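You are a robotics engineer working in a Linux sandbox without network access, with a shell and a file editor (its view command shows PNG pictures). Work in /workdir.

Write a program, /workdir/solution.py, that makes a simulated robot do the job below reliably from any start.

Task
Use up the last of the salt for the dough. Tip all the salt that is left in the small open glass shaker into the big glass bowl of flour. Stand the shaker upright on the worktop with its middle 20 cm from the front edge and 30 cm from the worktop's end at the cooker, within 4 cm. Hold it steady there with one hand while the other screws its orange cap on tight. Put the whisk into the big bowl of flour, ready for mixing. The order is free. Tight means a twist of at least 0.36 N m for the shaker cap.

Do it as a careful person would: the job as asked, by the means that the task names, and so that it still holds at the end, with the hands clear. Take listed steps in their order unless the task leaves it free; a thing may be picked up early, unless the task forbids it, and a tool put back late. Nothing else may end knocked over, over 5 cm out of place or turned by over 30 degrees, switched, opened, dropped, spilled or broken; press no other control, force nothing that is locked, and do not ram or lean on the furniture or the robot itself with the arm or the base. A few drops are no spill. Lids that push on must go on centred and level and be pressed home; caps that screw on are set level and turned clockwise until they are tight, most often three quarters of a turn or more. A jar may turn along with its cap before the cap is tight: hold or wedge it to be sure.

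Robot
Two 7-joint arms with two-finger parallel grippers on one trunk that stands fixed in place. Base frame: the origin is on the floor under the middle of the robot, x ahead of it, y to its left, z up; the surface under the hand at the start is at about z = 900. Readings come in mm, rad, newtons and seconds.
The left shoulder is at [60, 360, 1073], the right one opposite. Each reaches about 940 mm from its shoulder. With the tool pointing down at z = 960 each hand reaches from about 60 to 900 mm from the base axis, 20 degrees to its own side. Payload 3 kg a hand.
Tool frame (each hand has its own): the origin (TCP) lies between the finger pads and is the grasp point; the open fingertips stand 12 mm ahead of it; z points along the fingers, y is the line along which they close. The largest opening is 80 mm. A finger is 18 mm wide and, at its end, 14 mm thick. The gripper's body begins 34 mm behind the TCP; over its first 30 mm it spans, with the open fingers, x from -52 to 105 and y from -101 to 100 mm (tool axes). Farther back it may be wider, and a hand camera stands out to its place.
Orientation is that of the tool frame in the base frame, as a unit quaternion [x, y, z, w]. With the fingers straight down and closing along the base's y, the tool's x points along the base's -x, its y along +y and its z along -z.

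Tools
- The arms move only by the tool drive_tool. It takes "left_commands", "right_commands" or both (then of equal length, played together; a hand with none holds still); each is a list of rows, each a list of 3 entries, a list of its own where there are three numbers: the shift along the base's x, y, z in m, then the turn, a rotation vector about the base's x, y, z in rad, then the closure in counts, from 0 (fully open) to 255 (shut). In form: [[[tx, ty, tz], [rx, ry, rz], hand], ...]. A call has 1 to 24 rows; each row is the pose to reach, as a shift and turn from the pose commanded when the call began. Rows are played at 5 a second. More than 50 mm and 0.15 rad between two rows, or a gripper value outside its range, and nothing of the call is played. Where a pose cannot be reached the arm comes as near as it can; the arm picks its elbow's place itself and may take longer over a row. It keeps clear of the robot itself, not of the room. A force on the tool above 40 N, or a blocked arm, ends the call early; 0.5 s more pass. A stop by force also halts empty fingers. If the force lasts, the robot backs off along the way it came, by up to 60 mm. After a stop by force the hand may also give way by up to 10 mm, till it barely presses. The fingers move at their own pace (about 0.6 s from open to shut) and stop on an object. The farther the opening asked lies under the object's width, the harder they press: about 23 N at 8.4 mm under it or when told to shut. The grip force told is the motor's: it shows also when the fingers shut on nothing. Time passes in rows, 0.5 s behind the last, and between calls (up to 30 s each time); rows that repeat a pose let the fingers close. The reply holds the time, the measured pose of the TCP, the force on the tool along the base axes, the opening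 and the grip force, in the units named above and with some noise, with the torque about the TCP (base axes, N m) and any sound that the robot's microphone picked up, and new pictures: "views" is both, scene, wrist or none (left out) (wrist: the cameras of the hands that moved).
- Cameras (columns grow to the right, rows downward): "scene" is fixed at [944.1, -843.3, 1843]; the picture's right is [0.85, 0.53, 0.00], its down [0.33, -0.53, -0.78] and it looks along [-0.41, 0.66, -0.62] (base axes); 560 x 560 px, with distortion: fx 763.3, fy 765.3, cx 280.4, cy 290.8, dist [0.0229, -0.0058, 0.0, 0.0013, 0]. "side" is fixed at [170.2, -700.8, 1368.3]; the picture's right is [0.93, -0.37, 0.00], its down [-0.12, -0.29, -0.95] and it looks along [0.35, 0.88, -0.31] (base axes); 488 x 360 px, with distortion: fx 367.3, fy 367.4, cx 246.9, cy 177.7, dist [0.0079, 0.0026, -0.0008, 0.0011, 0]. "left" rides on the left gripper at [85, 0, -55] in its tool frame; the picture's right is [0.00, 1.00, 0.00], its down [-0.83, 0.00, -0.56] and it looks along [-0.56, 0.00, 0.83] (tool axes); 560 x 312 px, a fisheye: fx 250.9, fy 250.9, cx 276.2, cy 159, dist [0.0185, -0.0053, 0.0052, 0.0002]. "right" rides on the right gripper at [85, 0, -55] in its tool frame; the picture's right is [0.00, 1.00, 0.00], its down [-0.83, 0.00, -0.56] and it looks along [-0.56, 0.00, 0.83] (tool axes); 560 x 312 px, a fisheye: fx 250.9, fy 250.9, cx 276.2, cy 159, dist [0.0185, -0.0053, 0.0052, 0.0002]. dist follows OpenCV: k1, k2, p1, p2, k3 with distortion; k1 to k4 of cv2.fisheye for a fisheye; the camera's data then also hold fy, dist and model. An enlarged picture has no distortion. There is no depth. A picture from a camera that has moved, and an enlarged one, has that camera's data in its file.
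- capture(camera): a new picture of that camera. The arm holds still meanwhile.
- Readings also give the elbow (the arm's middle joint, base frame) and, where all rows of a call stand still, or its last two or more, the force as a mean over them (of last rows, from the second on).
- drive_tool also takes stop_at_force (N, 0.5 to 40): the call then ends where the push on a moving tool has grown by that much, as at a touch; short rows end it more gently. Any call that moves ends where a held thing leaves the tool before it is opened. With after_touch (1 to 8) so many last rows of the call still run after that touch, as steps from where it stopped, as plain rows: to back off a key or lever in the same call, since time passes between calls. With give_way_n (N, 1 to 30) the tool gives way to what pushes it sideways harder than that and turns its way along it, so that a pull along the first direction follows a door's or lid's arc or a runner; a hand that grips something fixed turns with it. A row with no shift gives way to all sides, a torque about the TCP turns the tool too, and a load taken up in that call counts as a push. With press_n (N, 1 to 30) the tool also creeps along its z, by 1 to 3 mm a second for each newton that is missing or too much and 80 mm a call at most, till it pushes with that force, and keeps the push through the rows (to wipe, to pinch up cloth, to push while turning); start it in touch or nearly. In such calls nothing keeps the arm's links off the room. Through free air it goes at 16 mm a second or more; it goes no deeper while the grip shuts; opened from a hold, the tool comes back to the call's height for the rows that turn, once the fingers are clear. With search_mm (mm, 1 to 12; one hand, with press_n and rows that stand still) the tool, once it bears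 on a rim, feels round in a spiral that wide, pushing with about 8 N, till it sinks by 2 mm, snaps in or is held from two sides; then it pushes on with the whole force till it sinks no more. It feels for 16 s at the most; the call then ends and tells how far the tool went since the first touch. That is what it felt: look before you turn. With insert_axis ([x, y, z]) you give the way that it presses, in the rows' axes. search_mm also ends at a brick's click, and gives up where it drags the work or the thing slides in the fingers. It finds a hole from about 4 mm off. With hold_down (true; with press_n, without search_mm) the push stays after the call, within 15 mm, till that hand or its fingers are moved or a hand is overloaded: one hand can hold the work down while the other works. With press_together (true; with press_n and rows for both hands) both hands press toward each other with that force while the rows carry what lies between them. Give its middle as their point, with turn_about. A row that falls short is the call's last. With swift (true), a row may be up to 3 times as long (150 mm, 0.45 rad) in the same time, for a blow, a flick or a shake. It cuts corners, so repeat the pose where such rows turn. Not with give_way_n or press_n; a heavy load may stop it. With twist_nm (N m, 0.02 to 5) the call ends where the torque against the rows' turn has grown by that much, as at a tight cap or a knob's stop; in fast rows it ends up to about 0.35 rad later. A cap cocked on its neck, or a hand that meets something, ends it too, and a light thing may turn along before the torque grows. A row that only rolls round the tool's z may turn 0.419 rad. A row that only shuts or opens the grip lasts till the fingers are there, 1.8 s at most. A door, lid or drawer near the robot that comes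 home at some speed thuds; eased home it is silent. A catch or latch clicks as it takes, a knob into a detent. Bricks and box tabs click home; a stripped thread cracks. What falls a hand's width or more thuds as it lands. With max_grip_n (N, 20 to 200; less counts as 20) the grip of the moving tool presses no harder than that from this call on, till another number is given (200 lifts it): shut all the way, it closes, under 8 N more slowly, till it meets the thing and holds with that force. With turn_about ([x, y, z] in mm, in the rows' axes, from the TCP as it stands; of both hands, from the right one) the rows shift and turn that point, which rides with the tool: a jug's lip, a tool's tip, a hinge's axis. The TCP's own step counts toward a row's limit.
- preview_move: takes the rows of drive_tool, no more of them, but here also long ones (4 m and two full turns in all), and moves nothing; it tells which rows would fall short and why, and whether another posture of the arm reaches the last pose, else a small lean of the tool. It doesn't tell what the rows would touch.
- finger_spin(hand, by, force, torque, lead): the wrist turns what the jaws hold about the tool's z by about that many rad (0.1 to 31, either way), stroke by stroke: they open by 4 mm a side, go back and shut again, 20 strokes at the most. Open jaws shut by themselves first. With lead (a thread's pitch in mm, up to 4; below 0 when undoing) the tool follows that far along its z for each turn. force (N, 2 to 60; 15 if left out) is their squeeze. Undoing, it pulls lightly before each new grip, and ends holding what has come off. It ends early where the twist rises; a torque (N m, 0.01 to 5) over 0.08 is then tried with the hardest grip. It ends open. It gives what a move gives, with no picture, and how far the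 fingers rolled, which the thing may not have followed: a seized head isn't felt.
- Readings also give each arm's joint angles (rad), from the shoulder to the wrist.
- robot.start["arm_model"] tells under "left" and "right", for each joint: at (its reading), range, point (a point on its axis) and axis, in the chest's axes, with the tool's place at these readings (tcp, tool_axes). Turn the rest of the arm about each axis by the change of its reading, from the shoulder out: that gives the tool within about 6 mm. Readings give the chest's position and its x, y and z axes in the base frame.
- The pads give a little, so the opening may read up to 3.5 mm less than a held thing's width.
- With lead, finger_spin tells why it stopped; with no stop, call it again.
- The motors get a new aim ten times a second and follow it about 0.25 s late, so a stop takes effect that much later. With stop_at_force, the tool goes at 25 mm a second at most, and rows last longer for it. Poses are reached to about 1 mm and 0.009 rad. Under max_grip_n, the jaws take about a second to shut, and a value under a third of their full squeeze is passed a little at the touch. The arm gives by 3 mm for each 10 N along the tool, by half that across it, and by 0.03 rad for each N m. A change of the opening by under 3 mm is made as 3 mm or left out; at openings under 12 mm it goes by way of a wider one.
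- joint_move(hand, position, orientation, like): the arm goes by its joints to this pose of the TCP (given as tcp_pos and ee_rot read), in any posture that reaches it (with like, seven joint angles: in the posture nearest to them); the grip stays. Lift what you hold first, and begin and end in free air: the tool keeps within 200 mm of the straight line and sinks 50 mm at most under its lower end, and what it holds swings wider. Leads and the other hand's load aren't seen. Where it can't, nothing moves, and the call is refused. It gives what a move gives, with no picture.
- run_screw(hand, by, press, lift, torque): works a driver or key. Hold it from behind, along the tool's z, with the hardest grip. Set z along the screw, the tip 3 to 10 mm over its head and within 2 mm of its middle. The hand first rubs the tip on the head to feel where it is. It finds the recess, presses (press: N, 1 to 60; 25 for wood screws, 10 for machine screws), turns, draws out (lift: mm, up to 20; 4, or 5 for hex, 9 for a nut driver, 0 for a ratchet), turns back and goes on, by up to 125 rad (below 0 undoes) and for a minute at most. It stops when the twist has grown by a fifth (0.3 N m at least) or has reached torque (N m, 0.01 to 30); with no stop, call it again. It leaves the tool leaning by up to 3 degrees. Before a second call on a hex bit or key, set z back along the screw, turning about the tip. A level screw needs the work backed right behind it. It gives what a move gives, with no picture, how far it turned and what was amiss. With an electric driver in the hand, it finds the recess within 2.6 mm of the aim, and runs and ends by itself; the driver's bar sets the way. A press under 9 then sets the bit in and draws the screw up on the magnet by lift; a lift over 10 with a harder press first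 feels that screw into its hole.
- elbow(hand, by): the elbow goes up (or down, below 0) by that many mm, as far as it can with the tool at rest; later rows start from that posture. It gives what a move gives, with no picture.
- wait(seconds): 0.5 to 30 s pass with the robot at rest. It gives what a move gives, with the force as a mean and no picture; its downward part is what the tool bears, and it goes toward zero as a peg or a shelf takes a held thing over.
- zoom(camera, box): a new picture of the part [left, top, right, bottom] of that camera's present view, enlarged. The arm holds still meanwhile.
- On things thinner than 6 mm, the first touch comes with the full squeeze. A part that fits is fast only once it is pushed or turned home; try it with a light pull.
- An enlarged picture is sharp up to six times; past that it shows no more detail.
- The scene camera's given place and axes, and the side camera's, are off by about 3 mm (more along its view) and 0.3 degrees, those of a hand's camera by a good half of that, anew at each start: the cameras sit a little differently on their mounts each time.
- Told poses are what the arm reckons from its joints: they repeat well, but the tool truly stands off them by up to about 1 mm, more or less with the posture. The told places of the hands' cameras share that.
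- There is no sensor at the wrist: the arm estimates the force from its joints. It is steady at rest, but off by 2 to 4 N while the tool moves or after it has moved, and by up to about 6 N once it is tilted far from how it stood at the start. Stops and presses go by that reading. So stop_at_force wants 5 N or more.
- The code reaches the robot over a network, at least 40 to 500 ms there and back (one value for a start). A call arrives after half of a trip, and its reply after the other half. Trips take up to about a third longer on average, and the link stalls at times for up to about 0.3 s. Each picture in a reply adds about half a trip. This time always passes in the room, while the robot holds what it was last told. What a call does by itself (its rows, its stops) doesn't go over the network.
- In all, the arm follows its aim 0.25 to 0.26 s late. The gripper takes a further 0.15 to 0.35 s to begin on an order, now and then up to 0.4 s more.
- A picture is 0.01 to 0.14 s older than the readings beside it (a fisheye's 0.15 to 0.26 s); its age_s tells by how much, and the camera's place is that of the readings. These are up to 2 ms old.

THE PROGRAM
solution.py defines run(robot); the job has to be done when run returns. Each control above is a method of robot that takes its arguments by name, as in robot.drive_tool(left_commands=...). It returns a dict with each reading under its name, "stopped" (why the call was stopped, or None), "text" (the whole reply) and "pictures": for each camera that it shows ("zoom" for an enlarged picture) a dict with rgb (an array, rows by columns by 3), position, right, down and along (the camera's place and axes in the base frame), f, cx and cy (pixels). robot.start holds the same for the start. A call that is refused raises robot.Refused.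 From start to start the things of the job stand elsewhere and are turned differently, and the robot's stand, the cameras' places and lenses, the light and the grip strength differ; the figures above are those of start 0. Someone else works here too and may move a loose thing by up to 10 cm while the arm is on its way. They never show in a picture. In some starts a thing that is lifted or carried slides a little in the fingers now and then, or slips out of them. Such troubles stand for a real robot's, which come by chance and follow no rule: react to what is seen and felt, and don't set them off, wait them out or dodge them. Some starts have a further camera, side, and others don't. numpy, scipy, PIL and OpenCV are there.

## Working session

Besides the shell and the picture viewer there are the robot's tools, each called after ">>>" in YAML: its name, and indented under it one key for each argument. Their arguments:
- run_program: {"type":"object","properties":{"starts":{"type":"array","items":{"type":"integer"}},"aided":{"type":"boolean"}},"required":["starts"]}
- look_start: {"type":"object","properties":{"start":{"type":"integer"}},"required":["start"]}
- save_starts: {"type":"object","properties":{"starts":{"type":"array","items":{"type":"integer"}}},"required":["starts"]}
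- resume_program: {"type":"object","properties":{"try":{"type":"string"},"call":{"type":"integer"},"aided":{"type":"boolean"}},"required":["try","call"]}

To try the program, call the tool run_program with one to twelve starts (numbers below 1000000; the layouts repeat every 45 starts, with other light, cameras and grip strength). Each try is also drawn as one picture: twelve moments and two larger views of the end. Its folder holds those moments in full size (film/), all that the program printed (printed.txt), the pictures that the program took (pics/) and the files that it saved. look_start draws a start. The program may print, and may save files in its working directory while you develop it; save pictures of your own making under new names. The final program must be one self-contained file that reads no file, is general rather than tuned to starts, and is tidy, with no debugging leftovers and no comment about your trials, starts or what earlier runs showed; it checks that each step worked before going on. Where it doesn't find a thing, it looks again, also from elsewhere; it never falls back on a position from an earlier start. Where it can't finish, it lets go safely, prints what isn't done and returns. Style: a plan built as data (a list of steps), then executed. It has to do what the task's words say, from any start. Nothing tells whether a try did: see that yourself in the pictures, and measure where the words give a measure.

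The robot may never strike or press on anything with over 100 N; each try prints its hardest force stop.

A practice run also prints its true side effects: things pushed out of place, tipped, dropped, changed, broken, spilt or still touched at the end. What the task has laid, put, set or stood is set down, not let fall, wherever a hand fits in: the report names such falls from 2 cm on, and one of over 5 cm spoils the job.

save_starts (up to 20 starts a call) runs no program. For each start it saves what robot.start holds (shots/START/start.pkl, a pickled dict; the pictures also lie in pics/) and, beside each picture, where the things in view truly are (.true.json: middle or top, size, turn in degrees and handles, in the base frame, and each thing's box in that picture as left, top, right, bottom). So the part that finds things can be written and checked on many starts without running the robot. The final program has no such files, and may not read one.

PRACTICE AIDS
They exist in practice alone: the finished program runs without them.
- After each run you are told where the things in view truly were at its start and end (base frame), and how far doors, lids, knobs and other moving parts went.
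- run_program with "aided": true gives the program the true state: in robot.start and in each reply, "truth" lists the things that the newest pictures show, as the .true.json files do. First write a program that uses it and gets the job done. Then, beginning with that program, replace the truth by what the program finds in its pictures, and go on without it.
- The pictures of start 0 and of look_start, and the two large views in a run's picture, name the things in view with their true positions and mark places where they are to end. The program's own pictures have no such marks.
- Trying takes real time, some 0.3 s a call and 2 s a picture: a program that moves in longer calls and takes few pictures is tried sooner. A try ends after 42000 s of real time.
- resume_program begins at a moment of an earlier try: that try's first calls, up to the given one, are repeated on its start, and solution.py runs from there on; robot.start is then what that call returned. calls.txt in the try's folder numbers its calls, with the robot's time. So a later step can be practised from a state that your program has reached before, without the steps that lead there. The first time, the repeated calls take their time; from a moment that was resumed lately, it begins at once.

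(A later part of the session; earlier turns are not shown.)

```bash
cd /workdir && sed -n 1,480p solution.py
```

```text
"""Empty the salt shaker into the bowl of flour, stand it in its place, screw its cap on, put the whisk in the bowl.

Lengths are in mm and angles in rad, in the robot's base frame. Things are found with the cameras on the hands.
"""
import functools
from collections import namedtuple

import cv2
import numpy as np
from scipy import ndimage, optimize, spatial
from scipy.spatial.transform import Rotation

DEG = np.pi / 180
UP = np.array([0.0, 0.0, 1.0])

# The job: the shaker's place, measured from the worktop's front edge and from its end at the cooker.
PLACE_FROM_FRONT, PLACE_FROM_END, PLACE_TOLERANCE = 200.0, 300.0, 40.0
TIGHT_NM = 0.36

# The things.
TOP = 900.0
BOWL_RADIUS, RIM = 130.5, TOP + 118.0
SHAKER_RADIUS, RING_RADIUS, BORE_RADIUS, SHAKER_HEIGHT = 22.0, 16.5, 15.55, 98.0
MOUTH = TOP + SHAKER_HEIGHT
CAP_RADIUS, CAP_HEIGHT, CAP_OVERLAP = 21.0, 21.5, 15.0
CAPPED_TOP = MOUTH + 4.0
CAP_PROFILE = [(0, 18.5), (-0.3, 19.6), (-0.9, 20.4), (-1.7, 20.85)] + [
    (depth, CAP_RADIUS) for depth in np.linspace(-2.6, -CAP_HEIGHT, 12)]
HANDLE_RADIUS, HANDLE_LENGTH, WHISK_LENGTH = 12.5, 115.0, 273.0


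class Trouble(Exception):
    """A step did not go as it should."""


def unit(v):
    v = np.asarray(v, float)
    return v / np.linalg.norm(v)


def heading(azimuth):
    return np.array([np.cos(azimuth), np.sin(azimuth), 0.0])


def turn(vector):
    return cv2.Rodrigues(np.asarray(vector, float))[0]


def turn_between(a, b):
    """Rotation vector, in base axes, that takes orientation a to b."""
    return Rotation.from_matrix(b @ a.T).as_rotvec()


def at(xy, z):
    return np.array([xy[0], xy[1], z], float)


def apart(a, b):
    return np.linalg.norm(np.asarray(a)[:2] - np.asarray(b)[:2])


def tool_axes(azimuth, dip):
    """Tool orientation with level jaws: the fingers point along the azimuth,
    dip rad under the horizontal, and the camera is on the upper or front side."""
    z = heading(azimuth) * np.cos(dip) - UP * np.sin(dip)
    x = heading(azimuth) * np.sin(dip) + UP * np.cos(dip)
    return np.column_stack([x, np.cross(z, x), z])


def swung_to(R, azimuth):
    """A slanted tool orientation turned about the vertical until the fingers point along the azimuth."""
    return turn(UP * (azimuth - np.arctan2(R[1, 2], R[0, 2]))) @ R


class Arm:
    """Kinematics of one arm, to choose postures that keep clear of the joints' limits."""

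    def __init__(self, model, chest, chest_axes):
        axes = np.array(chest_axes, float).T
        self.home = np.array(model["at"])
        self.low, self.high = np.array(model["range"]).T
        self.points = np.array(model["point"]) @ axes.T + chest
        self.axes = np.array([unit(a) for a in model["axis"]]) @ axes.T
        self.tcp = axes @ model["tcp"] + chest
        self.tool = Rotation.from_matrix(axes @ np.array(model["tool_axes"]).T).as_matrix()

    def forward(self, q):
        R, t = np.eye(3), np.zeros(3)
        points, axes = np.empty((7, 3)), np.empty((7, 3))
        for i in range(7):
            points[i], axes[i] = R @ self.points[i] + t, R @ self.axes[i]
            R = R @ turn(self.axes[i] * (q[i] - self.home[i]))
            t = points[i] - R @ self.points[i]
        return R @ self.tcp + t, R @ self.tool, points, axes

    def solve(self, p, R, seed, rest=None, margin=0.06, steps=80):
        q = np.array(seed, float)
        low, high = self.low + margin, self.high - margin
        for k in range(steps):
            p0, R0, points, axes = self.forward(q)
            e = np.r_[(p - p0) / 300.0, turn_between(R0, R)]
            J = np.vstack([np.cross(axes, p0 - points).T / 300.0, axes.T])
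            free = np.ones(7)
            for _ in range(2):
                Jf = J * free
                inverse = Jf.T @ np.linalg.inv(Jf @ Jf.T + 1e-3 * np.eye(6))
                dq = inverse @ e
                if rest is not None and k < steps - 15:
                    pull = 0.3 * (rest - q) * np.array([1, 1, 1, .3, .5, .3, .1]) * free
                    dq += pull - inverse @ (Jf @ pull)
                stuck = ((q <= low) & (dq < 0)) | ((q >= high) & (dq > 0))
                if not stuck.any():
                    break
                free[stuck] = 0
            q = np.clip(q + dq * min(1.0, 0.3 / (np.abs(dq).max() + 1e-9)), low, high)
            if np.abs(dq).max() < 1e-3:
                break
        p0, R0 = self.forward(q)[:2]
        ok = np.linalg.norm(p - p0) < 1.0 and np.linalg.norm(turn_between(R0, R)) < 0.01
        return q if ok else None

    def follows(self, q, poses):
        for p, R in poses:
            q = self.solve(p, R, q)
            if q is None:
                return False
        return True

    def upright_rests(self, p):
        """Elbow-up postures that face p, with the last joint in three parts of its range."""
        dx, dy = (p - self.points[0])[:2]
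        facing = np.arctan2(dy, dx) * self.axes[0][2]
        return [[facing, 0.3, 0, 1.8, 0, 1.2, self.low[6] + share * (self.high[6] - self.low[6])]
                for share in (0.5, 0.15, 0.85)]


class View:
    """One picture with its camera: projects base-frame points and samples colours at them."""

    def __init__(self, picture):
        self.rgb = np.asarray(picture["rgb"], np.float32)
        self.position = np.array(picture["position"], float)
        self.axes = np.array([picture["right"], picture["down"], picture["along"]], float)
        self.focal = np.array([picture["f"], picture.get("fy", picture["f"])])
        self.centre = np.array([picture["cx"], picture["cy"]])
        self.dist = picture["dist"] if picture.get("model") == "fisheye" else None
        self.size = np.array(self.rgb.shape[1::-1])
        self.clear = np.ones(self.rgb.shape[:2], np.uint8)

    def project(self, points):
        d = (np.asarray(points, float) - self.position) @ self.axes.T
        r = np.hypot(d[..., 0], d[..., 1]) + 1e-9
        angle = np.arctan2(r, d[..., 2])
        if self.dist is None:
            radius = np.tan(np.minimum(angle, 1.5))
        else:
            radius = angle * (1 + sum(k * angle ** (2 * i + 2) for i, k in enumerate(self.dist)))
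        return d[..., :2] * (radius / r)[..., None] * self.focal + self.centre, angle

    def hide(self, points):
        """Mark the outline of a convex body as blocking the view."""
        pixels, angle = self.project(points)
        ahead = (angle < 1.4) & (np.linalg.norm(points - self.position, axis=1) > 35)
        if ahead.sum() >= 3:
            hull = cv2.convexHull(np.int32(pixels[ahead]))
            cv2.fillConvexPoly(self.clear, hull, 0)
            cv2.polylines(self.clear, [hull], True, 0, 5)

    def sample(self, points, image=None):
        """Values at a two-dimensional array of points, and which of the points are in sight."""
        pixels, angle = self.project(points)
        pixels = pixels.astype(np.float32)
        values = cv2.remap(self.rgb if image is None else image, pixels, None, cv2.INTER_LINEAR,
                           borderMode=cv2.BORDER_REPLICATE)
        seen = cv2.remap(self.clear, pixels, None, cv2.INTER_NEAREST) > 0
        return values, seen & (angle < 1.05)


class Grid:
    """A raster of the base frame's xy plane: rows run along x, columns along y."""

    def __init__(self, low, high, cell):
        self.low, self.cell = np.array(low[:2], float), cell
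        self.x, self.y = np.meshgrid(np.arange(low[0], high[0], cell), np.arange(low[1], high[1], cell),
                                     indexing="ij")

    def points(self, z):
        return np.stack([self.x, self.y, np.full_like(self.x, z)], -1)

    def place(self, index):
        return self.low + np.array(index[:2]) * self.cell

    def index(self, place):
        return tuple(np.round((place[:2] - self.low) / self.cell).astype(int))

    def read(self, image, xy, outside=0.0):
        index = (np.asarray(xy)[..., :2] - self.low) / self.cell
        return ndimage.map_coordinates(image, np.moveaxis(index, -1, 0), order=1, cval=outside)


def brightness(rgb):
    return np.log(rgb.mean(-1) + 8.0)


def tint(rgb):
    """Blue-against-red and green-against-both, free of the brightness."""
    r, g, b = np.moveaxis(np.log(rgb + 8.0), -1, 0)
    return np.stack([b - r, g - (r + b) / 2], -1)


def orangeness(rgb):
    """Above zero on the cap's orange; nearly linear across its outline."""
    r, g, b = np.moveaxis(rgb, -1, 0)
    return np.minimum(0.52 * r - b, 1.5 * (r - 1.12 * g)) - 6.0


def weighted(image, seen, kernel):
    """Mean of the image under the kernel at each cell, over the seen cells, and the share that is seen."""
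    kernel = np.float32(kernel) / np.sum(kernel)
    share = cv2.filter2D(np.float32(seen), -1, kernel, borderType=cv2.BORDER_CONSTANT)
    total = cv2.filter2D(np.float32(image * seen), -1, kernel, borderType=cv2.BORDER_CONSTANT)
    return total / np.maximum(share, 0.05), share


def offsets(reach, cell):
    n = int(np.ceil(reach / cell))
    return np.mgrid[-n:n + 1, -n:n + 1] * cell


def peaks(score, grid, least, apart, count):
    score, found = score.copy(), []
    while len(found) < count and score.max() > least:
        place = grid.place(np.unravel_index(score.argmax(), score.shape))
        found.append((place, float(score.max())))
        score[np.hypot(grid.x - place[0], grid.y - place[1]) < apart] = -np.inf
    return found


def miss(origin, rays, centre, axis, profile):
    """How far each ray passes outside a solid of revolution given as (height, radius) pairs."""
    heights, radii = np.array(profile, float).T
    middles = centre + heights[:, None] * axis
    reach = ((middles - origin) @ axis)[:, None] / (rays @ axis)
    hits = origin + reach[..., None] * rays
    return (np.linalg.norm(hits - middles[:, None], axis=-1) - radii[:, None]).min(0)


def spokes(centre, axis, radii, count=90):
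    """Points on radial lines round an axis, as an array of lines by radii."""
    first = unit(np.cross(axis, [0.31, 0.95, 0.02]))
    angles = np.linspace(0, 2 * np.pi, count, endpoint=False)[:, None]
    ways = np.cos(angles) * first + np.sin(angles) * np.cross(axis, first)
    return centre + ways[:, None] * np.asarray(radii, float)[:, None]


def fit_solid(view, points, centre, axis, profile, free_height, hinge, scale):
    """Fit the pose of a solid of revolution to points on its outline. It may tilt about the hinge only.
    Returns its centre, its axis and which of the points agree."""
    rays = points - view.position

    def pose(v):
        return centre + [v[0], v[1], v[2] * free_height], axis if hinge is None else turn(hinge * v[3] / 20) @ axis

    def misses(v):
        return np.r_[miss(view.position, rays, *pose(v), profile), 1e-3 * v]

    v = np.zeros(4)
    for softness in (4 * scale, scale):
        v = optimize.least_squares(misses, v, loss="cauchy", f_scale=softness).x
    return (*pose(v), np.abs(misses(v)[:-4]) < 2 * scale)


def find_corner(view):
    """The worktop's front corner at the cooker and the direction of its end edge, or None."""
    grid = Grid((200, -750), (900, 300), 2.0)
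    rgb, seen = view.sample(grid.points(TOP))
    ahead = seen & (grid.x > 500) & (grid.x < 750) & (grid.y > -350) & (grid.y < 0)
    if ahead.sum() < 500:
        return None
    marble = np.median(rgb[ahead], 0)
    unlike = ((tint(rgb) - tint(marble)) ** 2).sum(-1) / 0.09 ** 2
    unlike += ((brightness(rgb) - brightness(marble)) / 0.3) ** 2
    like = np.where(seen, np.exp(-unlike), np.nan)

    def best_step(origin, along, across, span, shifts):
        lines = origin + shifts[:, None, None] * across + span[:, None] * along
        step = grid.read(like, lines + 5 * across, np.nan) - grid.read(like, lines - 5 * across, np.nan)
        score = ndimage.gaussian_filter1d(np.nan_to_num(step).mean(1), 2.0)
        return score.max(), shifts[score.argmax()]

    fronts = []
    for angle in np.arange(-8, 8.1, 0.5) * DEG:
        back, left = heading(angle)[:2], heading(angle + np.pi / 2)[:2]
        score, shift = best_step(np.zeros(2), left, back, np.arange(-420, 280, 6.0), np.arange(250, 600, 1.0))
        fronts.append((score, angle, shift * back))
    score, angle, front = max(fronts, key=lambda f: f[0])
    back, left = heading(angle)[:2], heading(angle + np.pi / 2)[:2]
    end_score, shift = best_step(front, back, left, np.arange(10, 200, 3.0), np.arange(-700, -250, 1.0))
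    if score < 0.25 or end_score < 0.3:
        return None
    return at(front + shift * left, TOP), angle


def find_bowl(view, low, high):
    """The middle of the big blue bowl, from the outline of its rim, or None."""
    grid = Grid(np.array(low[:2]) - 160, np.array(high[:2]) + 160, 2.5)
    rgb, seen = view.sample(grid.points(RIM))
    dx, dy = offsets(BOWL_RADIUS + 5, grid.cell)
    r = np.hypot(dx, dy) + 1e-9
    ring = np.abs(r - BOWL_RADIUS) < 2
    slopes = [ndimage.gaussian_filter(np.log(rgb[..., 0] + 8), 1.0, order=order) for order in ((1, 0), (0, 1))]
    votes = sum(cv2.filter2D(slope * seen / (np.hypot(*slopes) + 0.05), -1, ring * way / r / ring.sum(),
                             borderType=cv2.BORDER_CONSTANT) for slope, way in zip(slopes, (dx, dy)))
    blue, _ = weighted(tint(rgb)[..., 0] > 0.4, seen, r < BOWL_RADIUS)
    found = peaks(votes * (blue > 0.2), grid, 0.2, 100, 1)
    if not found:
        return None
    centre = at(found[0][0], RIM)
    radii = np.arange(BOWL_RADIUS - 9, BOWL_RADIUS + 9, 0.5)
    lines = spokes(centre, UP, radii, 120)
    rgb, seen = view.sample(lines)
    rise = ndimage.gaussian_filter1d(rgb[..., 0], 2.5, axis=1, order=1)
    use = seen.all(1) & (rise.max(1) > 2.0)
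    if use.sum() < 35:
        return None
    edge = lines[np.arange(len(lines)), rise.argmax(1)][use]
    centre, _, agree = fit_solid(view, edge, centre, UP, [(0, BOWL_RADIUS)], False, None, 1.2)
    return at(centre, TOP) if agree.sum() >= 30 else None


def ring_candidates(view, low, high, count=4):
    """Places where something like the shaker's dark mouth ring shows at the height of its mouth."""
    grid = Grid(low, high, 1.0)
    rgb, seen = view.sample(grid.points(MOUTH))
    grey = cv2.GaussianBlur(brightness(rgb), (0, 0), 0.7)
    dark = np.minimum(cv2.morphologyEx(grey, cv2.MORPH_BLACKHAT, np.ones((9, 9), np.uint8)), 0.5)
    dx, dy = offsets(28, grid.cell)
    r, sector = np.hypot(dx, dy), np.floor(np.arctan2(dy, dx) / (np.pi / 4)) % 8
    on = np.sort([weighted(dark, seen, (np.abs(r - RING_RADIUS) < 1.3) & (sector == k))[0] for k in range(8)], 0)
    off, share = weighted(dark, seen, (r < 11) | ((r > 23) & (r < 27)))
    score = (on[1:5].mean(0) - off) * (share > 0.6)
    return [at(place, MOUTH) for place, _ in peaks(score, grid, 0.04, 25, count)]


def at_height(view, point, z):
    """A point moved along its line of sight to a known height, or None if its apparent size says otherwise."""
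    drop = view.position[2] - z
    if abs(point[2] - z) > 5 + 0.07 * drop:
        return None
    return view.position + (point - view.position) * drop / (view.position[2] - point[2])


def fit_ring(view, centre, axis=UP, hinge=None):
    """Pose of the shaker's mouth ring near a guess, as centre and axis, or None."""
    for width in (5.0, 2.5, 1.6):
        step = 0.1
        radii = np.arange(RING_RADIUS - width - 2.5, RING_RADIUS + width + 2.5, step)
        lines = spokes(centre, axis, radii)
        rgb, seen = view.sample(lines)
        grey = ndimage.gaussian_filter1d(rgb.mean(-1), 0.35 / step, axis=1)
        side = int(2.4 / step)
        flank = np.minimum(grey[:, :-2 * side], grey[:, 2 * side:])
        band = ndimage.uniform_filter1d(grey, int(1.8 / step) | 1, axis=1)[:, side:-side]
        depth = 1 - band / (flank + 1)
        use = seen.all(1) & (depth.max(1) > 0.2)
        if use.sum() < 30:
            return None
        deepest = np.where(depth > 0.2, band, np.inf).argmin(1)
        points = lines[np.arange(len(lines)), deepest + side][use]
        scale = max(0.2, 0.4 * np.linalg.norm(centre - view.position) / view.focal[0])
        centre, axis, agree = fit_solid(view, points, centre, axis, [(0, RING_RADIUS)], True, hinge, scale)
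    return (centre, axis) if agree.sum() >= 45 else None


def fit_standing_shaker(view, mouth):
    found = fit_ring(view, mouth)
    return found and at_height(view, found[0], MOUTH)


def fit_mouth(view, centre):
    """The middle of the shaker's mouth seen from close above, from the inner edge of its dark ring, or None."""
    for reach in (6.0, 2.0, 1.2):
        lines = spokes(centre, UP, np.arange(BORE_RADIUS - reach, BORE_RADIUS + reach + 2, 0.1))
        rgb, seen = view.sample(lines)
        grey = brightness(rgb)
        dark_behind = ndimage.uniform_filter1d(grey, 10, axis=1)[:, 12:] < np.median(grey.min(1)) + 0.55
        fall = -ndimage.gaussian_filter1d(grey, 2.5, axis=1, order=1)[:, :-12] * dark_behind
        use = seen.all(1) & (fall.max(1) > 0.03)
        if use.sum() < 40:
            return None
        edge = lines[np.arange(len(lines)), fall.argmax(1)][use]
        centre, _, agree = fit_solid(view, edge, centre, UP, [(0, BORE_RADIUS)], True, None, 0.2)
    return at_height(view, centre, MOUTH) if agree.sum() >= 55 else None


def cap_candidates(view, low, high, top):
    """Places of lone orange patches of about the cap's size whose top would be at that height."""
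    grid = Grid(low, high, 1.5)
    rgb, seen = view.sample(grid.points(top - CAP_HEIGHT / 2))
    orange = np.float32(orangeness(rgb) > 0)
    r = np.hypot(*offsets(50, grid.cell))
    inside, share = weighted(orange, seen, r < 19)
    outside, _ = weighted(orange, seen, (r > 30) & (r < 48))
    score = cv2.GaussianBlur((inside - 2 * outside) * share, (0, 0), 2.0)
    return [at(place, top) for place, _ in peaks(score, grid, 0.45, 30, 3)]


def fit_cap(view, top, axis=UP, hinge=None):
    """Pose of the cap from its orange outline, as the middle of its top and its axis, or None."""
    middle, step = top - axis * CAP_HEIGHT / 2, 0.1
    lines = spokes(middle, unit(view.position - middle), np.arange(6, 42, step), 120)
    rgb, seen = view.sample(lines)
    rows, along = np.arange(len(lines)), np.arange(lines.shape[1])
    orange = orangeness(rgb) > 0
    last = along[-1] - orange[:, ::-1].argmax(1)
    warm = ndimage.gaussian_filter1d(-tint(rgb)[..., 0], 2.0, axis=1)
    beyond = (along > last[:, None]) & (warm < np.median(warm[:, -1]) + 0.22)
    distance = np.linalg.norm(middle - view.position)
    pixel = distance / view.focal[0]
    fall = -ndimage.gaussian_filter1d(rgb[..., 0] - rgb[..., 2], max(2.0, pixel / step), axis=1, order=1)
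    near = np.abs(along - beyond.argmax(1)[:, None]) < max(8, 2.5 * pixel / step)
    edge = np.where(near, fall, -np.inf).argmax(1)
    use = orange.any(1) & beyond.any(1) & seen[rows, np.minimum(edge + 10, along[-1])]
    if use.sum() < 40:
        return None
    top, axis, agree = fit_solid(view, lines[rows, edge][use], top, axis, CAP_PROFILE, True, hinge,
                                 max(0.0015 * distance, 0.5 * pixel))
    return (top, axis) if agree.sum() >= max(45, 0.6 * use.sum()) else None


def fit_lone_cap(view, top):
    """The middle of a level cap's top. All of that has to be evenly orange, which egg yolks are not."""
    found = fit_cap(view, top)
    if found is None:
        return None
    rgb, seen = view.sample(spokes(found[0], UP, np.arange(12, 18.0)))
    grey = brightness(rgb)
    even = np.abs(grey - ndimage.uniform_filter(grey, (15, 5), mode=("wrap", "nearest"))) < 0.1
    return at_height(view, found[0], top[2]) if np.mean(seen & even & (tint(rgb)[..., 0] < -0.3)) > 0.9 else None


def blackness(rgb, seen):
    light = np.percentile(rgb.max(-1)[seen], 75)
    return np.clip((0.55 - rgb.max(-1) / light) / 0.15, 0, 1) * (np.abs(tint(rgb)[..., 0]) < 0.4)


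def strip(view, middle, azimuth, along, across, rise=0.0):
    """Colours on a strip that runs through a point, as an array of places along it by places across it."""
    line = middle + along[:, None] * heading(azimuth) + UP * np.reshape(rise, (-1, 1))
    return view.sample(line[:, None] + across[:, None] * heading(azimuth + np.pi / 2))


def black_bars(view, low, high):
    """Dark bars as wide as the whisk's handle, each as its middle and its direction, the clearest first."""
    grid, level = Grid(np.array(low[:2]) - 90, np.array(high[:2]) + 90, 2.0), TOP + HANDLE_RADIUS + 2
    rgb, seen = view.sample(grid.points(level))
    if seen.mean() < 0.1:
        return []
    black = blackness(rgb, seen)
    dx, dy = offsets(75, grid.cell)
    angles, scores = np.arange(0, 180, 6) * DEG, []
    for angle in angles:
        along = np.abs(dx * np.cos(angle) + dy * np.sin(angle))
        across = np.abs(dy * np.cos(angle) - dx * np.sin(angle))
        inside, share = weighted(black, seen, (along < 54) & (across < 9))
        outside, _ = weighted(black, seen, (along < 66) & (across > 17) & (across < 30))
        scores.append((inside - outside) * share * (grid.x > low[0]) * (grid.y > low[1]))
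    best = np.argmax(scores, 0)
    bars = [fit_flanks(view, at(place, level), angles[best[grid.index(place)]])
            for place, _ in peaks(np.max(scores, 0), grid, 0.7, 60, 8)]
    return [bar for bar in bars if bar is not None]


def fit_flanks(view, middle, angle):
    along, across = np.arange(-44, 45, 4.0), np.arange(-26, 26.1, 0.5)
    for _ in range(2):
        rgb, seen = strip(view, middle, angle, along, across)
        slope = ndimage.gaussian_filter1d(rgb.max(-1), 2.5, axis=1, order=1)
        first, second = across[slope.argmin(1)], across[slope.argmax(1)]
        use = seen.all(1) & (second - first > 18) & (second - first < 34)
```

```bash
cd /workdir && sed -n 480,930p solution.py
```

```text
        use = seen.all(1) & (second - first > 18) & (second - first < 34)
        if use.sum() < 14:
            return None
        gain, shift = np.polyfit(along[use], (first + second)[use] / 2, 1)
        middle, angle = middle + shift * heading(angle + np.pi / 2), angle + np.arctan(gain)
    return middle, angle


def bar_end(view, middle, azimuth):
    """How far from that middle a dark bar ends in that direction; infinite if no end is seen."""
    along = np.arange(25, 95, 0.5)
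    rgb, seen = strip(view, middle, azimuth, along, np.array([-8.0, -6.5, 6.5, 8.0]))
    grey = rgb.max(-1).mean(1)
    rise = ndimage.gaussian_filter1d(grey / (grey[:20].mean() + 8), 4.0, order=1) * seen.all(1)
    sight = middle + along[rise.argmax()] * heading(azimuth) - view.position
    return along[rise.argmax()] - 8 * abs(sight @ heading(azimuth) / sight[2]) if rise.max() > 0.025 else np.inf


def wiriness(view, middle, azimuth):
    """How much thin dark lines fill both halves of a whisk's bulb on that end of a handle, and not its sides."""
    along, across = np.arange(75, 200, 2.0), np.arange(-50, 50.1, 1.0)
    rgb, seen = strip(view, middle, azimuth, along, across, along / 14 + 2)
    thin = cv2.morphologyEx(np.log(rgb.max(-1) + 8), cv2.MORPH_BLACKHAT, np.ones((1, 15), np.uint8))
    thin = np.minimum(thin, 0.4) * seen
    u = across / np.interp(along, [60, 120, 180, 200], [7, 17, 34, 33])[:, None]
    left, right, beside = ((thin * part).sum(1) / part.sum(1)
                           for part in (np.abs(u - 0.5) <= 0.5, np.abs(u + 0.5) <= 0.5, np.abs(np.abs(u) - 1.6) < 0.4))
    return np.median(np.minimum(left, right) - beside)


def whisk_pose(view, middle, azimuth):
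    collar = bar_end(view, middle, azimuth)
    return (middle + (collar - HANDLE_LENGTH / 2) * heading(azimuth), azimuth) if np.isfinite(collar) else None


def find_whisk(view, low, high):
    """The whisk lying on the worktop: the middle of its handle and the azimuth toward its wires, or None."""
    ends = [(middle, angle + flip) for middle, angle in black_bars(view, low, high) for flip in (0, np.pi)
            if abs(bar_end(view, middle, angle) + bar_end(view, middle, angle + np.pi) - HANDLE_LENGTH) < 20]
    wires = [wiriness(view, *end) for end in ends]
    return whisk_pose(view, *ends[np.argmax(wires)]) if max(wires, default=0) > 0.01 else None


def refind_whisk(view, middle, azimuth):
    """The same from close by, where only the handle is in sight: it has to lie much as it did before."""
    for place, angle in black_bars(view, middle - 40, middle + 40):
        if apart(place, middle) < 40 and abs(np.cos(angle - azimuth)) > 0.95:
            return whisk_pose(view, place, angle + np.pi * (np.cos(angle - azimuth) < 0))
    return None


def kept_outline(before, after):
    """The share of the outline of a dark thing between the fingers that is still where it was in the picture."""
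    old, new = (np.stack([ndimage.gaussian_filter(brightness(view.rgb), 6, order=order) for order in ((0, 1), (1, 0))])
                for view in (before, after))
    strength = (old ** 2).sum(0)
    central = np.abs(np.arange(before.size[0]) - before.centre[0]) < 70
    zone = ndimage.binary_erosion(before.clear, iterations=10) & central
    outline = zone & (strength > np.percentile(strength[zone], 92))
    return np.mean((old * new).sum(0)[outline] > 0.3 * strength[outline])


def handle_in_bowl(view, bowl):
    """How clearly a black handle slopes up from the inside of the bowl and out over its rim, from 0 to 1."""
    grid = Grid(bowl - 190, bowl + 190, 2.0)
    r = np.hypot(grid.x - bowl[0], grid.y - bowl[1])
    rgb, seen = view.sample(grid.points(0) + UP * (RIM + 14 + 0.4 * (np.clip(r, 40, 170) - BOWL_RADIUS))[..., None])
    if seen.mean() < 0.5:
        return 0.0
    black, along, scores = blackness(rgb, seen) * seen, np.arange(-40, 41, 2.0)[:, None], []
    for azimuth in np.arange(0, 360, 3) * DEG:
        for skew in np.arange(-30, 31, 6) * DEG:
            line = bowl + 102 * heading(azimuth) + along * heading(azimuth + skew)
            across = np.array([-26, -22, -5, 0, 5, 22, 26])[:, None, None] * heading(azimuth + skew + np.pi / 2)
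            share = grid.read(black, line + across).mean(1)
            scores.append(share[2:5].mean() - share[[0, 1, 5, 6]].mean())
    return max(scores)


def graininess(view, foot):
    """How much more speckled the floor of the standing shaker is than the worktop beside it. Grains of salt
    make it so; the glass alone only makes streaks along the line of sight."""
    ahead = unit(at(foot - view.position, 0))
    along, across = np.mgrid[-16:12:0.2, -34:34:0.2]
    floor = at(foot, TOP + 8) + along[..., None] * ahead + across[..., None] * np.cross(UP, ahead)
    grey = brightness(view.sample(floor)[0])
    specks = np.abs(ndimage.gaussian_filter(grey, (2, 2.5)) - ndimage.gaussian_filter(grey, (4, 2.5)))
    return np.median(specks[np.abs(across) < 11]) / (np.median(specks[np.abs(across) > 27]) + 3e-4)


def box_points(low, high, spacing=10.0):
    sides = [np.linspace(a, b, int((b - a) / spacing) + 2) for a, b in zip(low, high)]
    grid = np.stack(np.meshgrid(*sides, indexing="ij"), -1)
    shell = np.ones(grid.shape[:3], bool)
    shell[1:-1, 1:-1, 1:-1] = False
    return grid[shell]


@functools.lru_cache(maxsize=None)
def hand_parts(opening):
    """Convex parts of a hand in its tool frame, each as points on its surface."""
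    gap = opening / 2
    finger = [box_points((-9, gap, -10), (9, gap + 15, 12), 6),
              np.vstack([box_points((-9, gap + 2, -11), (9, gap + 16, -10), 6),
                         box_points((-11, gap + 8, -34), (11, gap + 27, -24), 6)])]
    palm = [box_points((-20, y, -100), (20, y + 34, -34), 8) for y in range(-102, 102, 34)]
    for part in palm:
        part[:, 0] *= 1 + (-34 - part[:, 2]) / 120
    camera = box_points((-12, -12, -25), (12, 12, 0), 8) @ turn([0, -0.593, 0]).T + [85, 0, -55]
    stalk = np.vstack([box_points((-5, -5, -5), (5, 5, 5), 20) + at
                       for at in np.linspace((85, 0, -68), (20, 0, -100), 8)])
    block = box_points((-52, -15, -82), (-28, 15, -38), 8)
    wrist = np.array([48 * heading(a) + UP * z for a in np.arange(0, 6.28, 0.2) for z in range(-265, -99, 15)])
    return finger + [part * [1, -1, 1] for part in finger] + palm + [camera, stalk, block, wrist]


def hand_points(p, R, opening):
    return np.vstack(hand_parts(round(opening))) @ R.T + p


class Pillar:
    """Room taken by a round thing that stands on the worktop."""

    def __init__(self, centre, radius, top):
        self.centre, self.radius, self.top = np.array(centre[:2]), radius, top

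    def distance(self, points):
        beside = np.linalg.norm(points[:, :2] - self.centre, axis=1) - self.radius
        return np.hypot(np.maximum(beside, 0), np.maximum(points[:, 2] - self.top, 0)).min()


class OtherHand:
    def __init__(self, p, R, opening):
        self.tree = spatial.cKDTree(hand_points(p, R, opening))

    def distance(self, points):
        return self.tree.query(points)[0].min() - 1.0


def clearance(p, R, opening, obstacles):
    points = hand_points(p, R, opening)
    return min([obstacle.distance(points) for obstacle in obstacles], default=np.inf)


class Rig:
    """The two arms and their cameras."""

    def __init__(self, robot):
        self.robot, self.now = robot, dict(robot.start)
        self.closure = {hand: self.counts(self.width(hand)) for hand in ("left", "right")}
        self.arms, self.lenses, self.mounts = {}, {}, {}
        for hand in self.closure:
            self.arms[hand] = Arm(self.now["arm_model"][hand], self.now["chest position"], self.now["chest axes"])
            self.lenses[hand] = self.call("capture", camera=hand)["pictures"][hand]
            p, R = self.pose(hand)
            view = View(self.lenses[hand])
            self.mounts[hand] = (view.position - p) @ R, view.axes @ R

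    @staticmethod
    def counts(opening):
        return int(np.clip(round(255 * (1 - opening / 80)), 0, 255))

    def call(self, name, **arguments):
        try:
            reply = getattr(self.robot, name)(**arguments)
        except self.robot.Refused as refusal:
            raise Trouble(f"{name} was refused ({refusal})") from None
        self.now.update(reply)
        return reply

    def pose(self, hand):
        return np.array(self.now[hand + "_tcp_pos"], float), Rotation.from_quat(self.now[hand + "_ee_rot"]).as_matrix()

    def joints(self, hand):
        return np.array(self.now[hand + "_joint angles"], float)

    def width(self, hand):
        return self.now[hand + "_grip_width"]

    def twist(self, hand):
        return self.now[hand + "_wrist_torque"][2]

    def play(self, hand, poses, **options):
        """Drive through the poses, one a row. Returns why it was stopped, or None."""
        for first in range(0, len(poses), 24):
            p0, R0 = self.pose(hand)
            rows = [[((p - p0) / 1000).tolist(), turn_between(R0, R).tolist(), self.closure[hand]]
                    for p, R in poses[first:first + 24]]
            stopped = self.call("drive_tool", **{hand + "_commands": rows}, **options)["stopped"]
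            if stopped:
                return stopped
        return None

    def line(self, hand, waypoints, step, swing):
        """Rows along straight lines from where the hand is through the waypoints."""
        poses = [self.pose(hand)]
        for p, R in waypoints:
            p0, R0 = poses[-1]
            w = turn_between(R0, R0 if R is None else R)
            n = int(np.ceil(max(np.linalg.norm(p - p0) / step, np.linalg.norm(w) / swing, 1)))
            poses += [(p0 + (p - p0) * k / n, turn(w * k / n) @ R0) for k in range(1, n + 1)]
        return poses[1:] + poses[-1:]

    def travel(self, hand, waypoints, step=35.0, swing=0.12, **options):
        """Move through the waypoints; anything but arriving is trouble."""
        poses = self.line(hand, waypoints, step, swing)
        stopped = self.play(hand, poses, **options)
        if stopped:
            raise Trouble(f"the {hand} hand was stopped: {stopped}")
        self.expect(hand, *poses[-1])

    def move(self, hand, p, R=None, **options):
        self.travel(hand, [(p, R)], **options)

    def feel(self, hand, p, force, step=3.0):
        """Move slowly toward p until something is touched. Returns why it was stopped, or None."""
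        return self.play(hand, self.line(hand, [(p, None)], step, 0.1), stop_at_force=force)

    def expect(self, hand, p, R):
        p0, R0 = self.pose(hand)
        if np.linalg.norm(p - p0) > 6 or np.linalg.norm(turn_between(R0, R)) > 0.06:
            raise Trouble(f"the {hand} hand did not reach its pose")

    def swing_to(self, hand, p, R, q):
        """Go by the joints into the posture q, through free air."""
        self.call("joint_move", hand=hand, position=p.tolist(), like=q.tolist(),
                  orientation=Rotation.from_matrix(R).as_quat().tolist())
        self.expect(hand, p, R)

    def grip(self, hand, opening, **options):
        self.closure[hand] = self.counts(opening)
        self.play(hand, [self.pose(hand)] * 3, **options)
        return self.width(hand)

    def posture(self, hand, poses, rests=None):
        """Joint angles at the first pose from which the arm can follow all the poses, or None."""
        arm = self.arms[hand]
        for rest in arm.upright_rests(poses[0][0]) if rests is None else rests:
            first = arm.solve(*poses[0], rest, np.array(rest))
            if first is not None and arm.follows(first, poses[1:]):
                return first
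        return None

    def masked(self, picture, own, level):
        """A view without the parts hidden by the camera's own hand or by the other hand above that level."""
        view = View(picture)
        for hand in self.closure:
            p, R = self.pose(hand)
            for part in hand_parts(round(self.width(hand))):
                points = part @ R.T + p
                if hand == own or points[:, 2].max() > level:
                    view.hide(points)
        return view

    def look(self, hand):
        return self.masked(self.call("capture", camera=hand)["pictures"][hand], hand, TOP)

    def camera(self, hand):
        """The hand's camera where it is now, without a new picture."""
        p, R = self.pose(hand)
        view = View(self.lenses[hand])
        view.position, view.axes = p + R @ self.mounts[hand][0], self.mounts[hand][1] @ R.T
        return view

    def zoom(self, hand, point, radius):
        """An enlarged view of the ball of that radius round a point."""
        view = self.camera(hand)
        pixels = view.project(spokes(point, unit(point - view.position), [radius], 12)[:, 0])[0]
        side = int(np.clip(np.ptp(pixels, axis=0).max(), 90, view.size.min() - 2))
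        left, top = np.clip(pixels.mean(0) - side / 2, 0, view.size - 1 - side).astype(int).tolist()
        reply = self.call("zoom", camera=hand, box=[left, top, left + side, top + side])
        return self.masked(reply["pictures"]["zoom"], hand, point[2])


HOLDER, CAPPER, WHISKER = "right", "left", "left"
Vantage = namedtuple("Vantage", "hand point dip")
PARKED = {"left": Vantage("left", (480, 330, 1375), 75), "right": Vantage("right", (430, -400, 1350), 75)}
VANTAGES = [Vantage("right", (498, -200, 1375), 75), Vantage("right", (580, -110, 1320), 90),
            Vantage("right", (600, -290, 1290), 90), Vantage("right", (400, -280, 1375), 75),
            Vantage("right", (480, -20, 1290), 75), PARKED["left"], Vantage("left", (560, 500, 1300), 75),
            Vantage("left", (580, 150, 1320), 90), Vantage("left", (420, 480, 1350), 75)]
TRANSIT, POUR_HEIGHT = TOP + 310.0, RIM + 122.0
SIDE_REST = [[0, 0.5, 0, 1.8, 2.0, 1.3, 0.8]]
SHAKER_GRIP, CAP_GRIP, WHISK_GRIP = 42.5, 41.5, 23.0
SCREW_DIP, SCREW_OPENING, TWIST_MARGIN = 65 * DEG, 54.0, 0.14
WHISK_TILT = 28 * DEG

Sighting = namedtuple("Sighting", "point azimuth", defaults=[0.0])
Grasp = namedtuple("Grasp", "hand p R q")
Hold = namedtuple("Hold", "what p R width")


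def entry(p, R):
    """The pose high over a place where an arm changes its posture."""
    return at(p - 200 * R[:, 2], TRANSIT), R


def roomy(options, opening, obstacles, least):
    """The options (cost, p, R) that leave the hand room, as poses, the best first."""
    rooms = [(clearance(p, R, opening, obstacles), cost, p, R) for cost, p, R in options]
    ranked = sorted(((cost + 20 / room, p, R) for room, cost, p, R in rooms if room > least), key=lambda o: o[0])
    return [(p, R) for _, p, R in ranked]


class Job:
    """What is known of the things, and the actions that the plan is made of."""

    def __init__(self, robot):
        self.rig = Rig(robot)
        self.corner = self.place = self.bowl = self.shaker = self.whisk = None
        self.held_ring = self.held_cap = None
        self.holds, self.openings = {}, {hand: 80 for hand in PARKED}
        self.cap_is_on, self.setbacks = False, 0

    # Getting about

    def rise(self, hand):
        rig = self.rig
        p, R = rig.pose(hand)
        if p[2] < TRANSIT - 10:
            stopped = rig.play(hand, rig.line(hand, [(at(p, max(p[2], RIM + 60)), R), entry(p, R)], 35, 0.1))
            if stopped or rig.pose(hand)[0][2] < RIM + 100:
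                raise Trouble(f"the {hand} hand cannot rise")

    def overlook(self, vantage):
        rig, hand = self.rig, vantage.hand
        point, looking = np.array(vantage.point, float), tool_axes(np.pi, vantage.dip * DEG)
        p, R = rig.pose(hand)
        if np.linalg.norm(p - point) < 5:
            return
        self.rise(hand)
        if np.linalg.norm(turn_between(R, looking)) < 0.4:
            rig.play(hand, rig.line(hand, [(point, looking)], 48, 0.12))
        if np.linalg.norm(rig.pose(hand)[0] - point) > 30:
            rig.swing_to(hand, point, looking, rig.posture(hand, [(point, looking)]))

    def park(self, hand):
        self.overlook(PARKED[hand])

    def make_way(self, hand):
        """Park the other hand, unless it holds something."""
        other = "left" if hand == "right" else "right"
        if other not in self.holds:
            self.park(other)

    def enter(self, grasp):
        self.make_way(grasp.hand)
        self.rise(grasp.hand)
        self.rig.swing_to(grasp.hand, *entry(grasp.p, grasp.R), grasp.q)

    def obstacles(self, *but):
        things = {"bowl": (self.bowl, BOWL_RADIUS, RIM), "shaker": (self.shaker, SHAKER_RADIUS, MOUTH + 7)}
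        return [Pillar(*thing) for name, thing in things.items() if name not in but and thing[0] is not None]

    def choose(self, what, hands, options, opening, obstacles, rests=None):
        """The best of the options that an arm can reach in some posture."""
        for p, R in roomy(options, opening, obstacles, 4):
            for hand in hands:
                q = self.rig.posture(hand, [entry(p, R), (p + UP * 130, R), (p, R)], rests)
                if q is not None:
                    return Grasp(hand, p, R, q)
        raise Trouble(f"no hand can get at the {what}")

    def carry_pose(self, hand, options, opening, obstacles):
        """The best of the options that the arm can go to from its present posture."""
        for p, R in roomy(options, opening, obstacles, 3):
            if self.rig.arms[hand].follows(self.rig.joints(hand), [(p + UP * 60, R), (p, R)]):
                return p, R
        raise Trouble(f"the {hand} hand cannot bring its load to its place")

    # Looking

    def search(self, what, sight, near):
        """Look for a thing from one vantage after another, beginning near to where it may be,
        and after a setback from another side than before."""
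        vantages = sorted((v for v in VANTAGES if v.hand not in self.holds), key=lambda v: apart(v.point, near))
        first = self.setbacks % 3
        for vantage in vantages[first:] + vantages[:first]:
            self.make_way(vantage.hand)
            self.overlook(vantage)
            found = sight(vantage.hand, None)
            if found is not None:
                return found
        raise Trouble(f"the {what} was not found")

    def region(self, expected, reach=130):
        if expected is None:
            return self.corner - 20, self.corner + [640, 1400, 0]
        return expected.point - reach, expected.point + reach

    def sight_corner(self, hand, _):
        return find_corner(self.rig.look(hand))

    def sight_bowl(self, hand, _=None):
        found = find_bowl(self.rig.look(hand), self.corner, self.corner + [500, 1000, 0])
        if found is not None:
            self.bowl = found
        return found

    def watch_bowl(self):
        """Look at the bowl again with a hand that is high up, in case someone has moved it."""
        for hand in PARKED:
            if self.rig.pose(hand)[0][2] > TRANSIT + 50 and self.sight_bowl(hand) is not None:
                return

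    def sight_round(self, hand, expected, candidates, fit):
        """Enlarge each likely place, the expected one first, until the thing's outline fits there."""
        def guesses():
            if expected is not None:
                yield expected.point
            yield from candidates(self.rig.look(hand), *self.region(expected))

        for guess in guesses():
            eye = self.rig.camera(hand).position
            if apart(guess, self.bowl) > BOWL_RADIUS and apart(guess, eye) < 1.2 * (eye[2] - guess[2]):
                view = self.rig.zoom(hand, guess, 50)
                for better in candidates(view, guess - 55, guess + 55)[:2]:
                    found = fit(view, better)
                    if found is not None:
                        return Sighting(found)
        return None

    def sight_shaker(self, hand, expected):
        found = self.sight_round(hand, expected, ring_candidates, fit_standing_shaker)
        self.shaker = None if found is None else found.point
        return found

    def sight_cap(self, hand, expected, top=TOP + CAP_HEIGHT):
        return self.sight_round(hand, expected, functools.partial(cap_candidates, top=top), fit_lone_cap)

    def sight_whisk(self, hand, expected):
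        view = self.rig.look(hand)
        found = find_whisk(view, *self.region(None)) if expected is None else refind_whisk(view, *expected)
        if found is None:
            return None
        middle, azimuth = found
        self.whisk = Sighting(middle + 10 * heading(azimuth), azimuth)
        return self.whisk

    # Taking and putting

    def pick(self, what, sight, near, plan, opening, width, heights):
        """Find a thing and close a hand on it from above, looking again on the way down in case it has moved."""
        rig, seen = self.rig, None
        for _ in range(4):
            seen = seen or self.search(what, sight, near)
            self.watch_bowl()
            hand, p, R, _ = grasp = plan(seen)
            self.enter(grasp)
            self.release(hand, 80)
            for height in heights:
```

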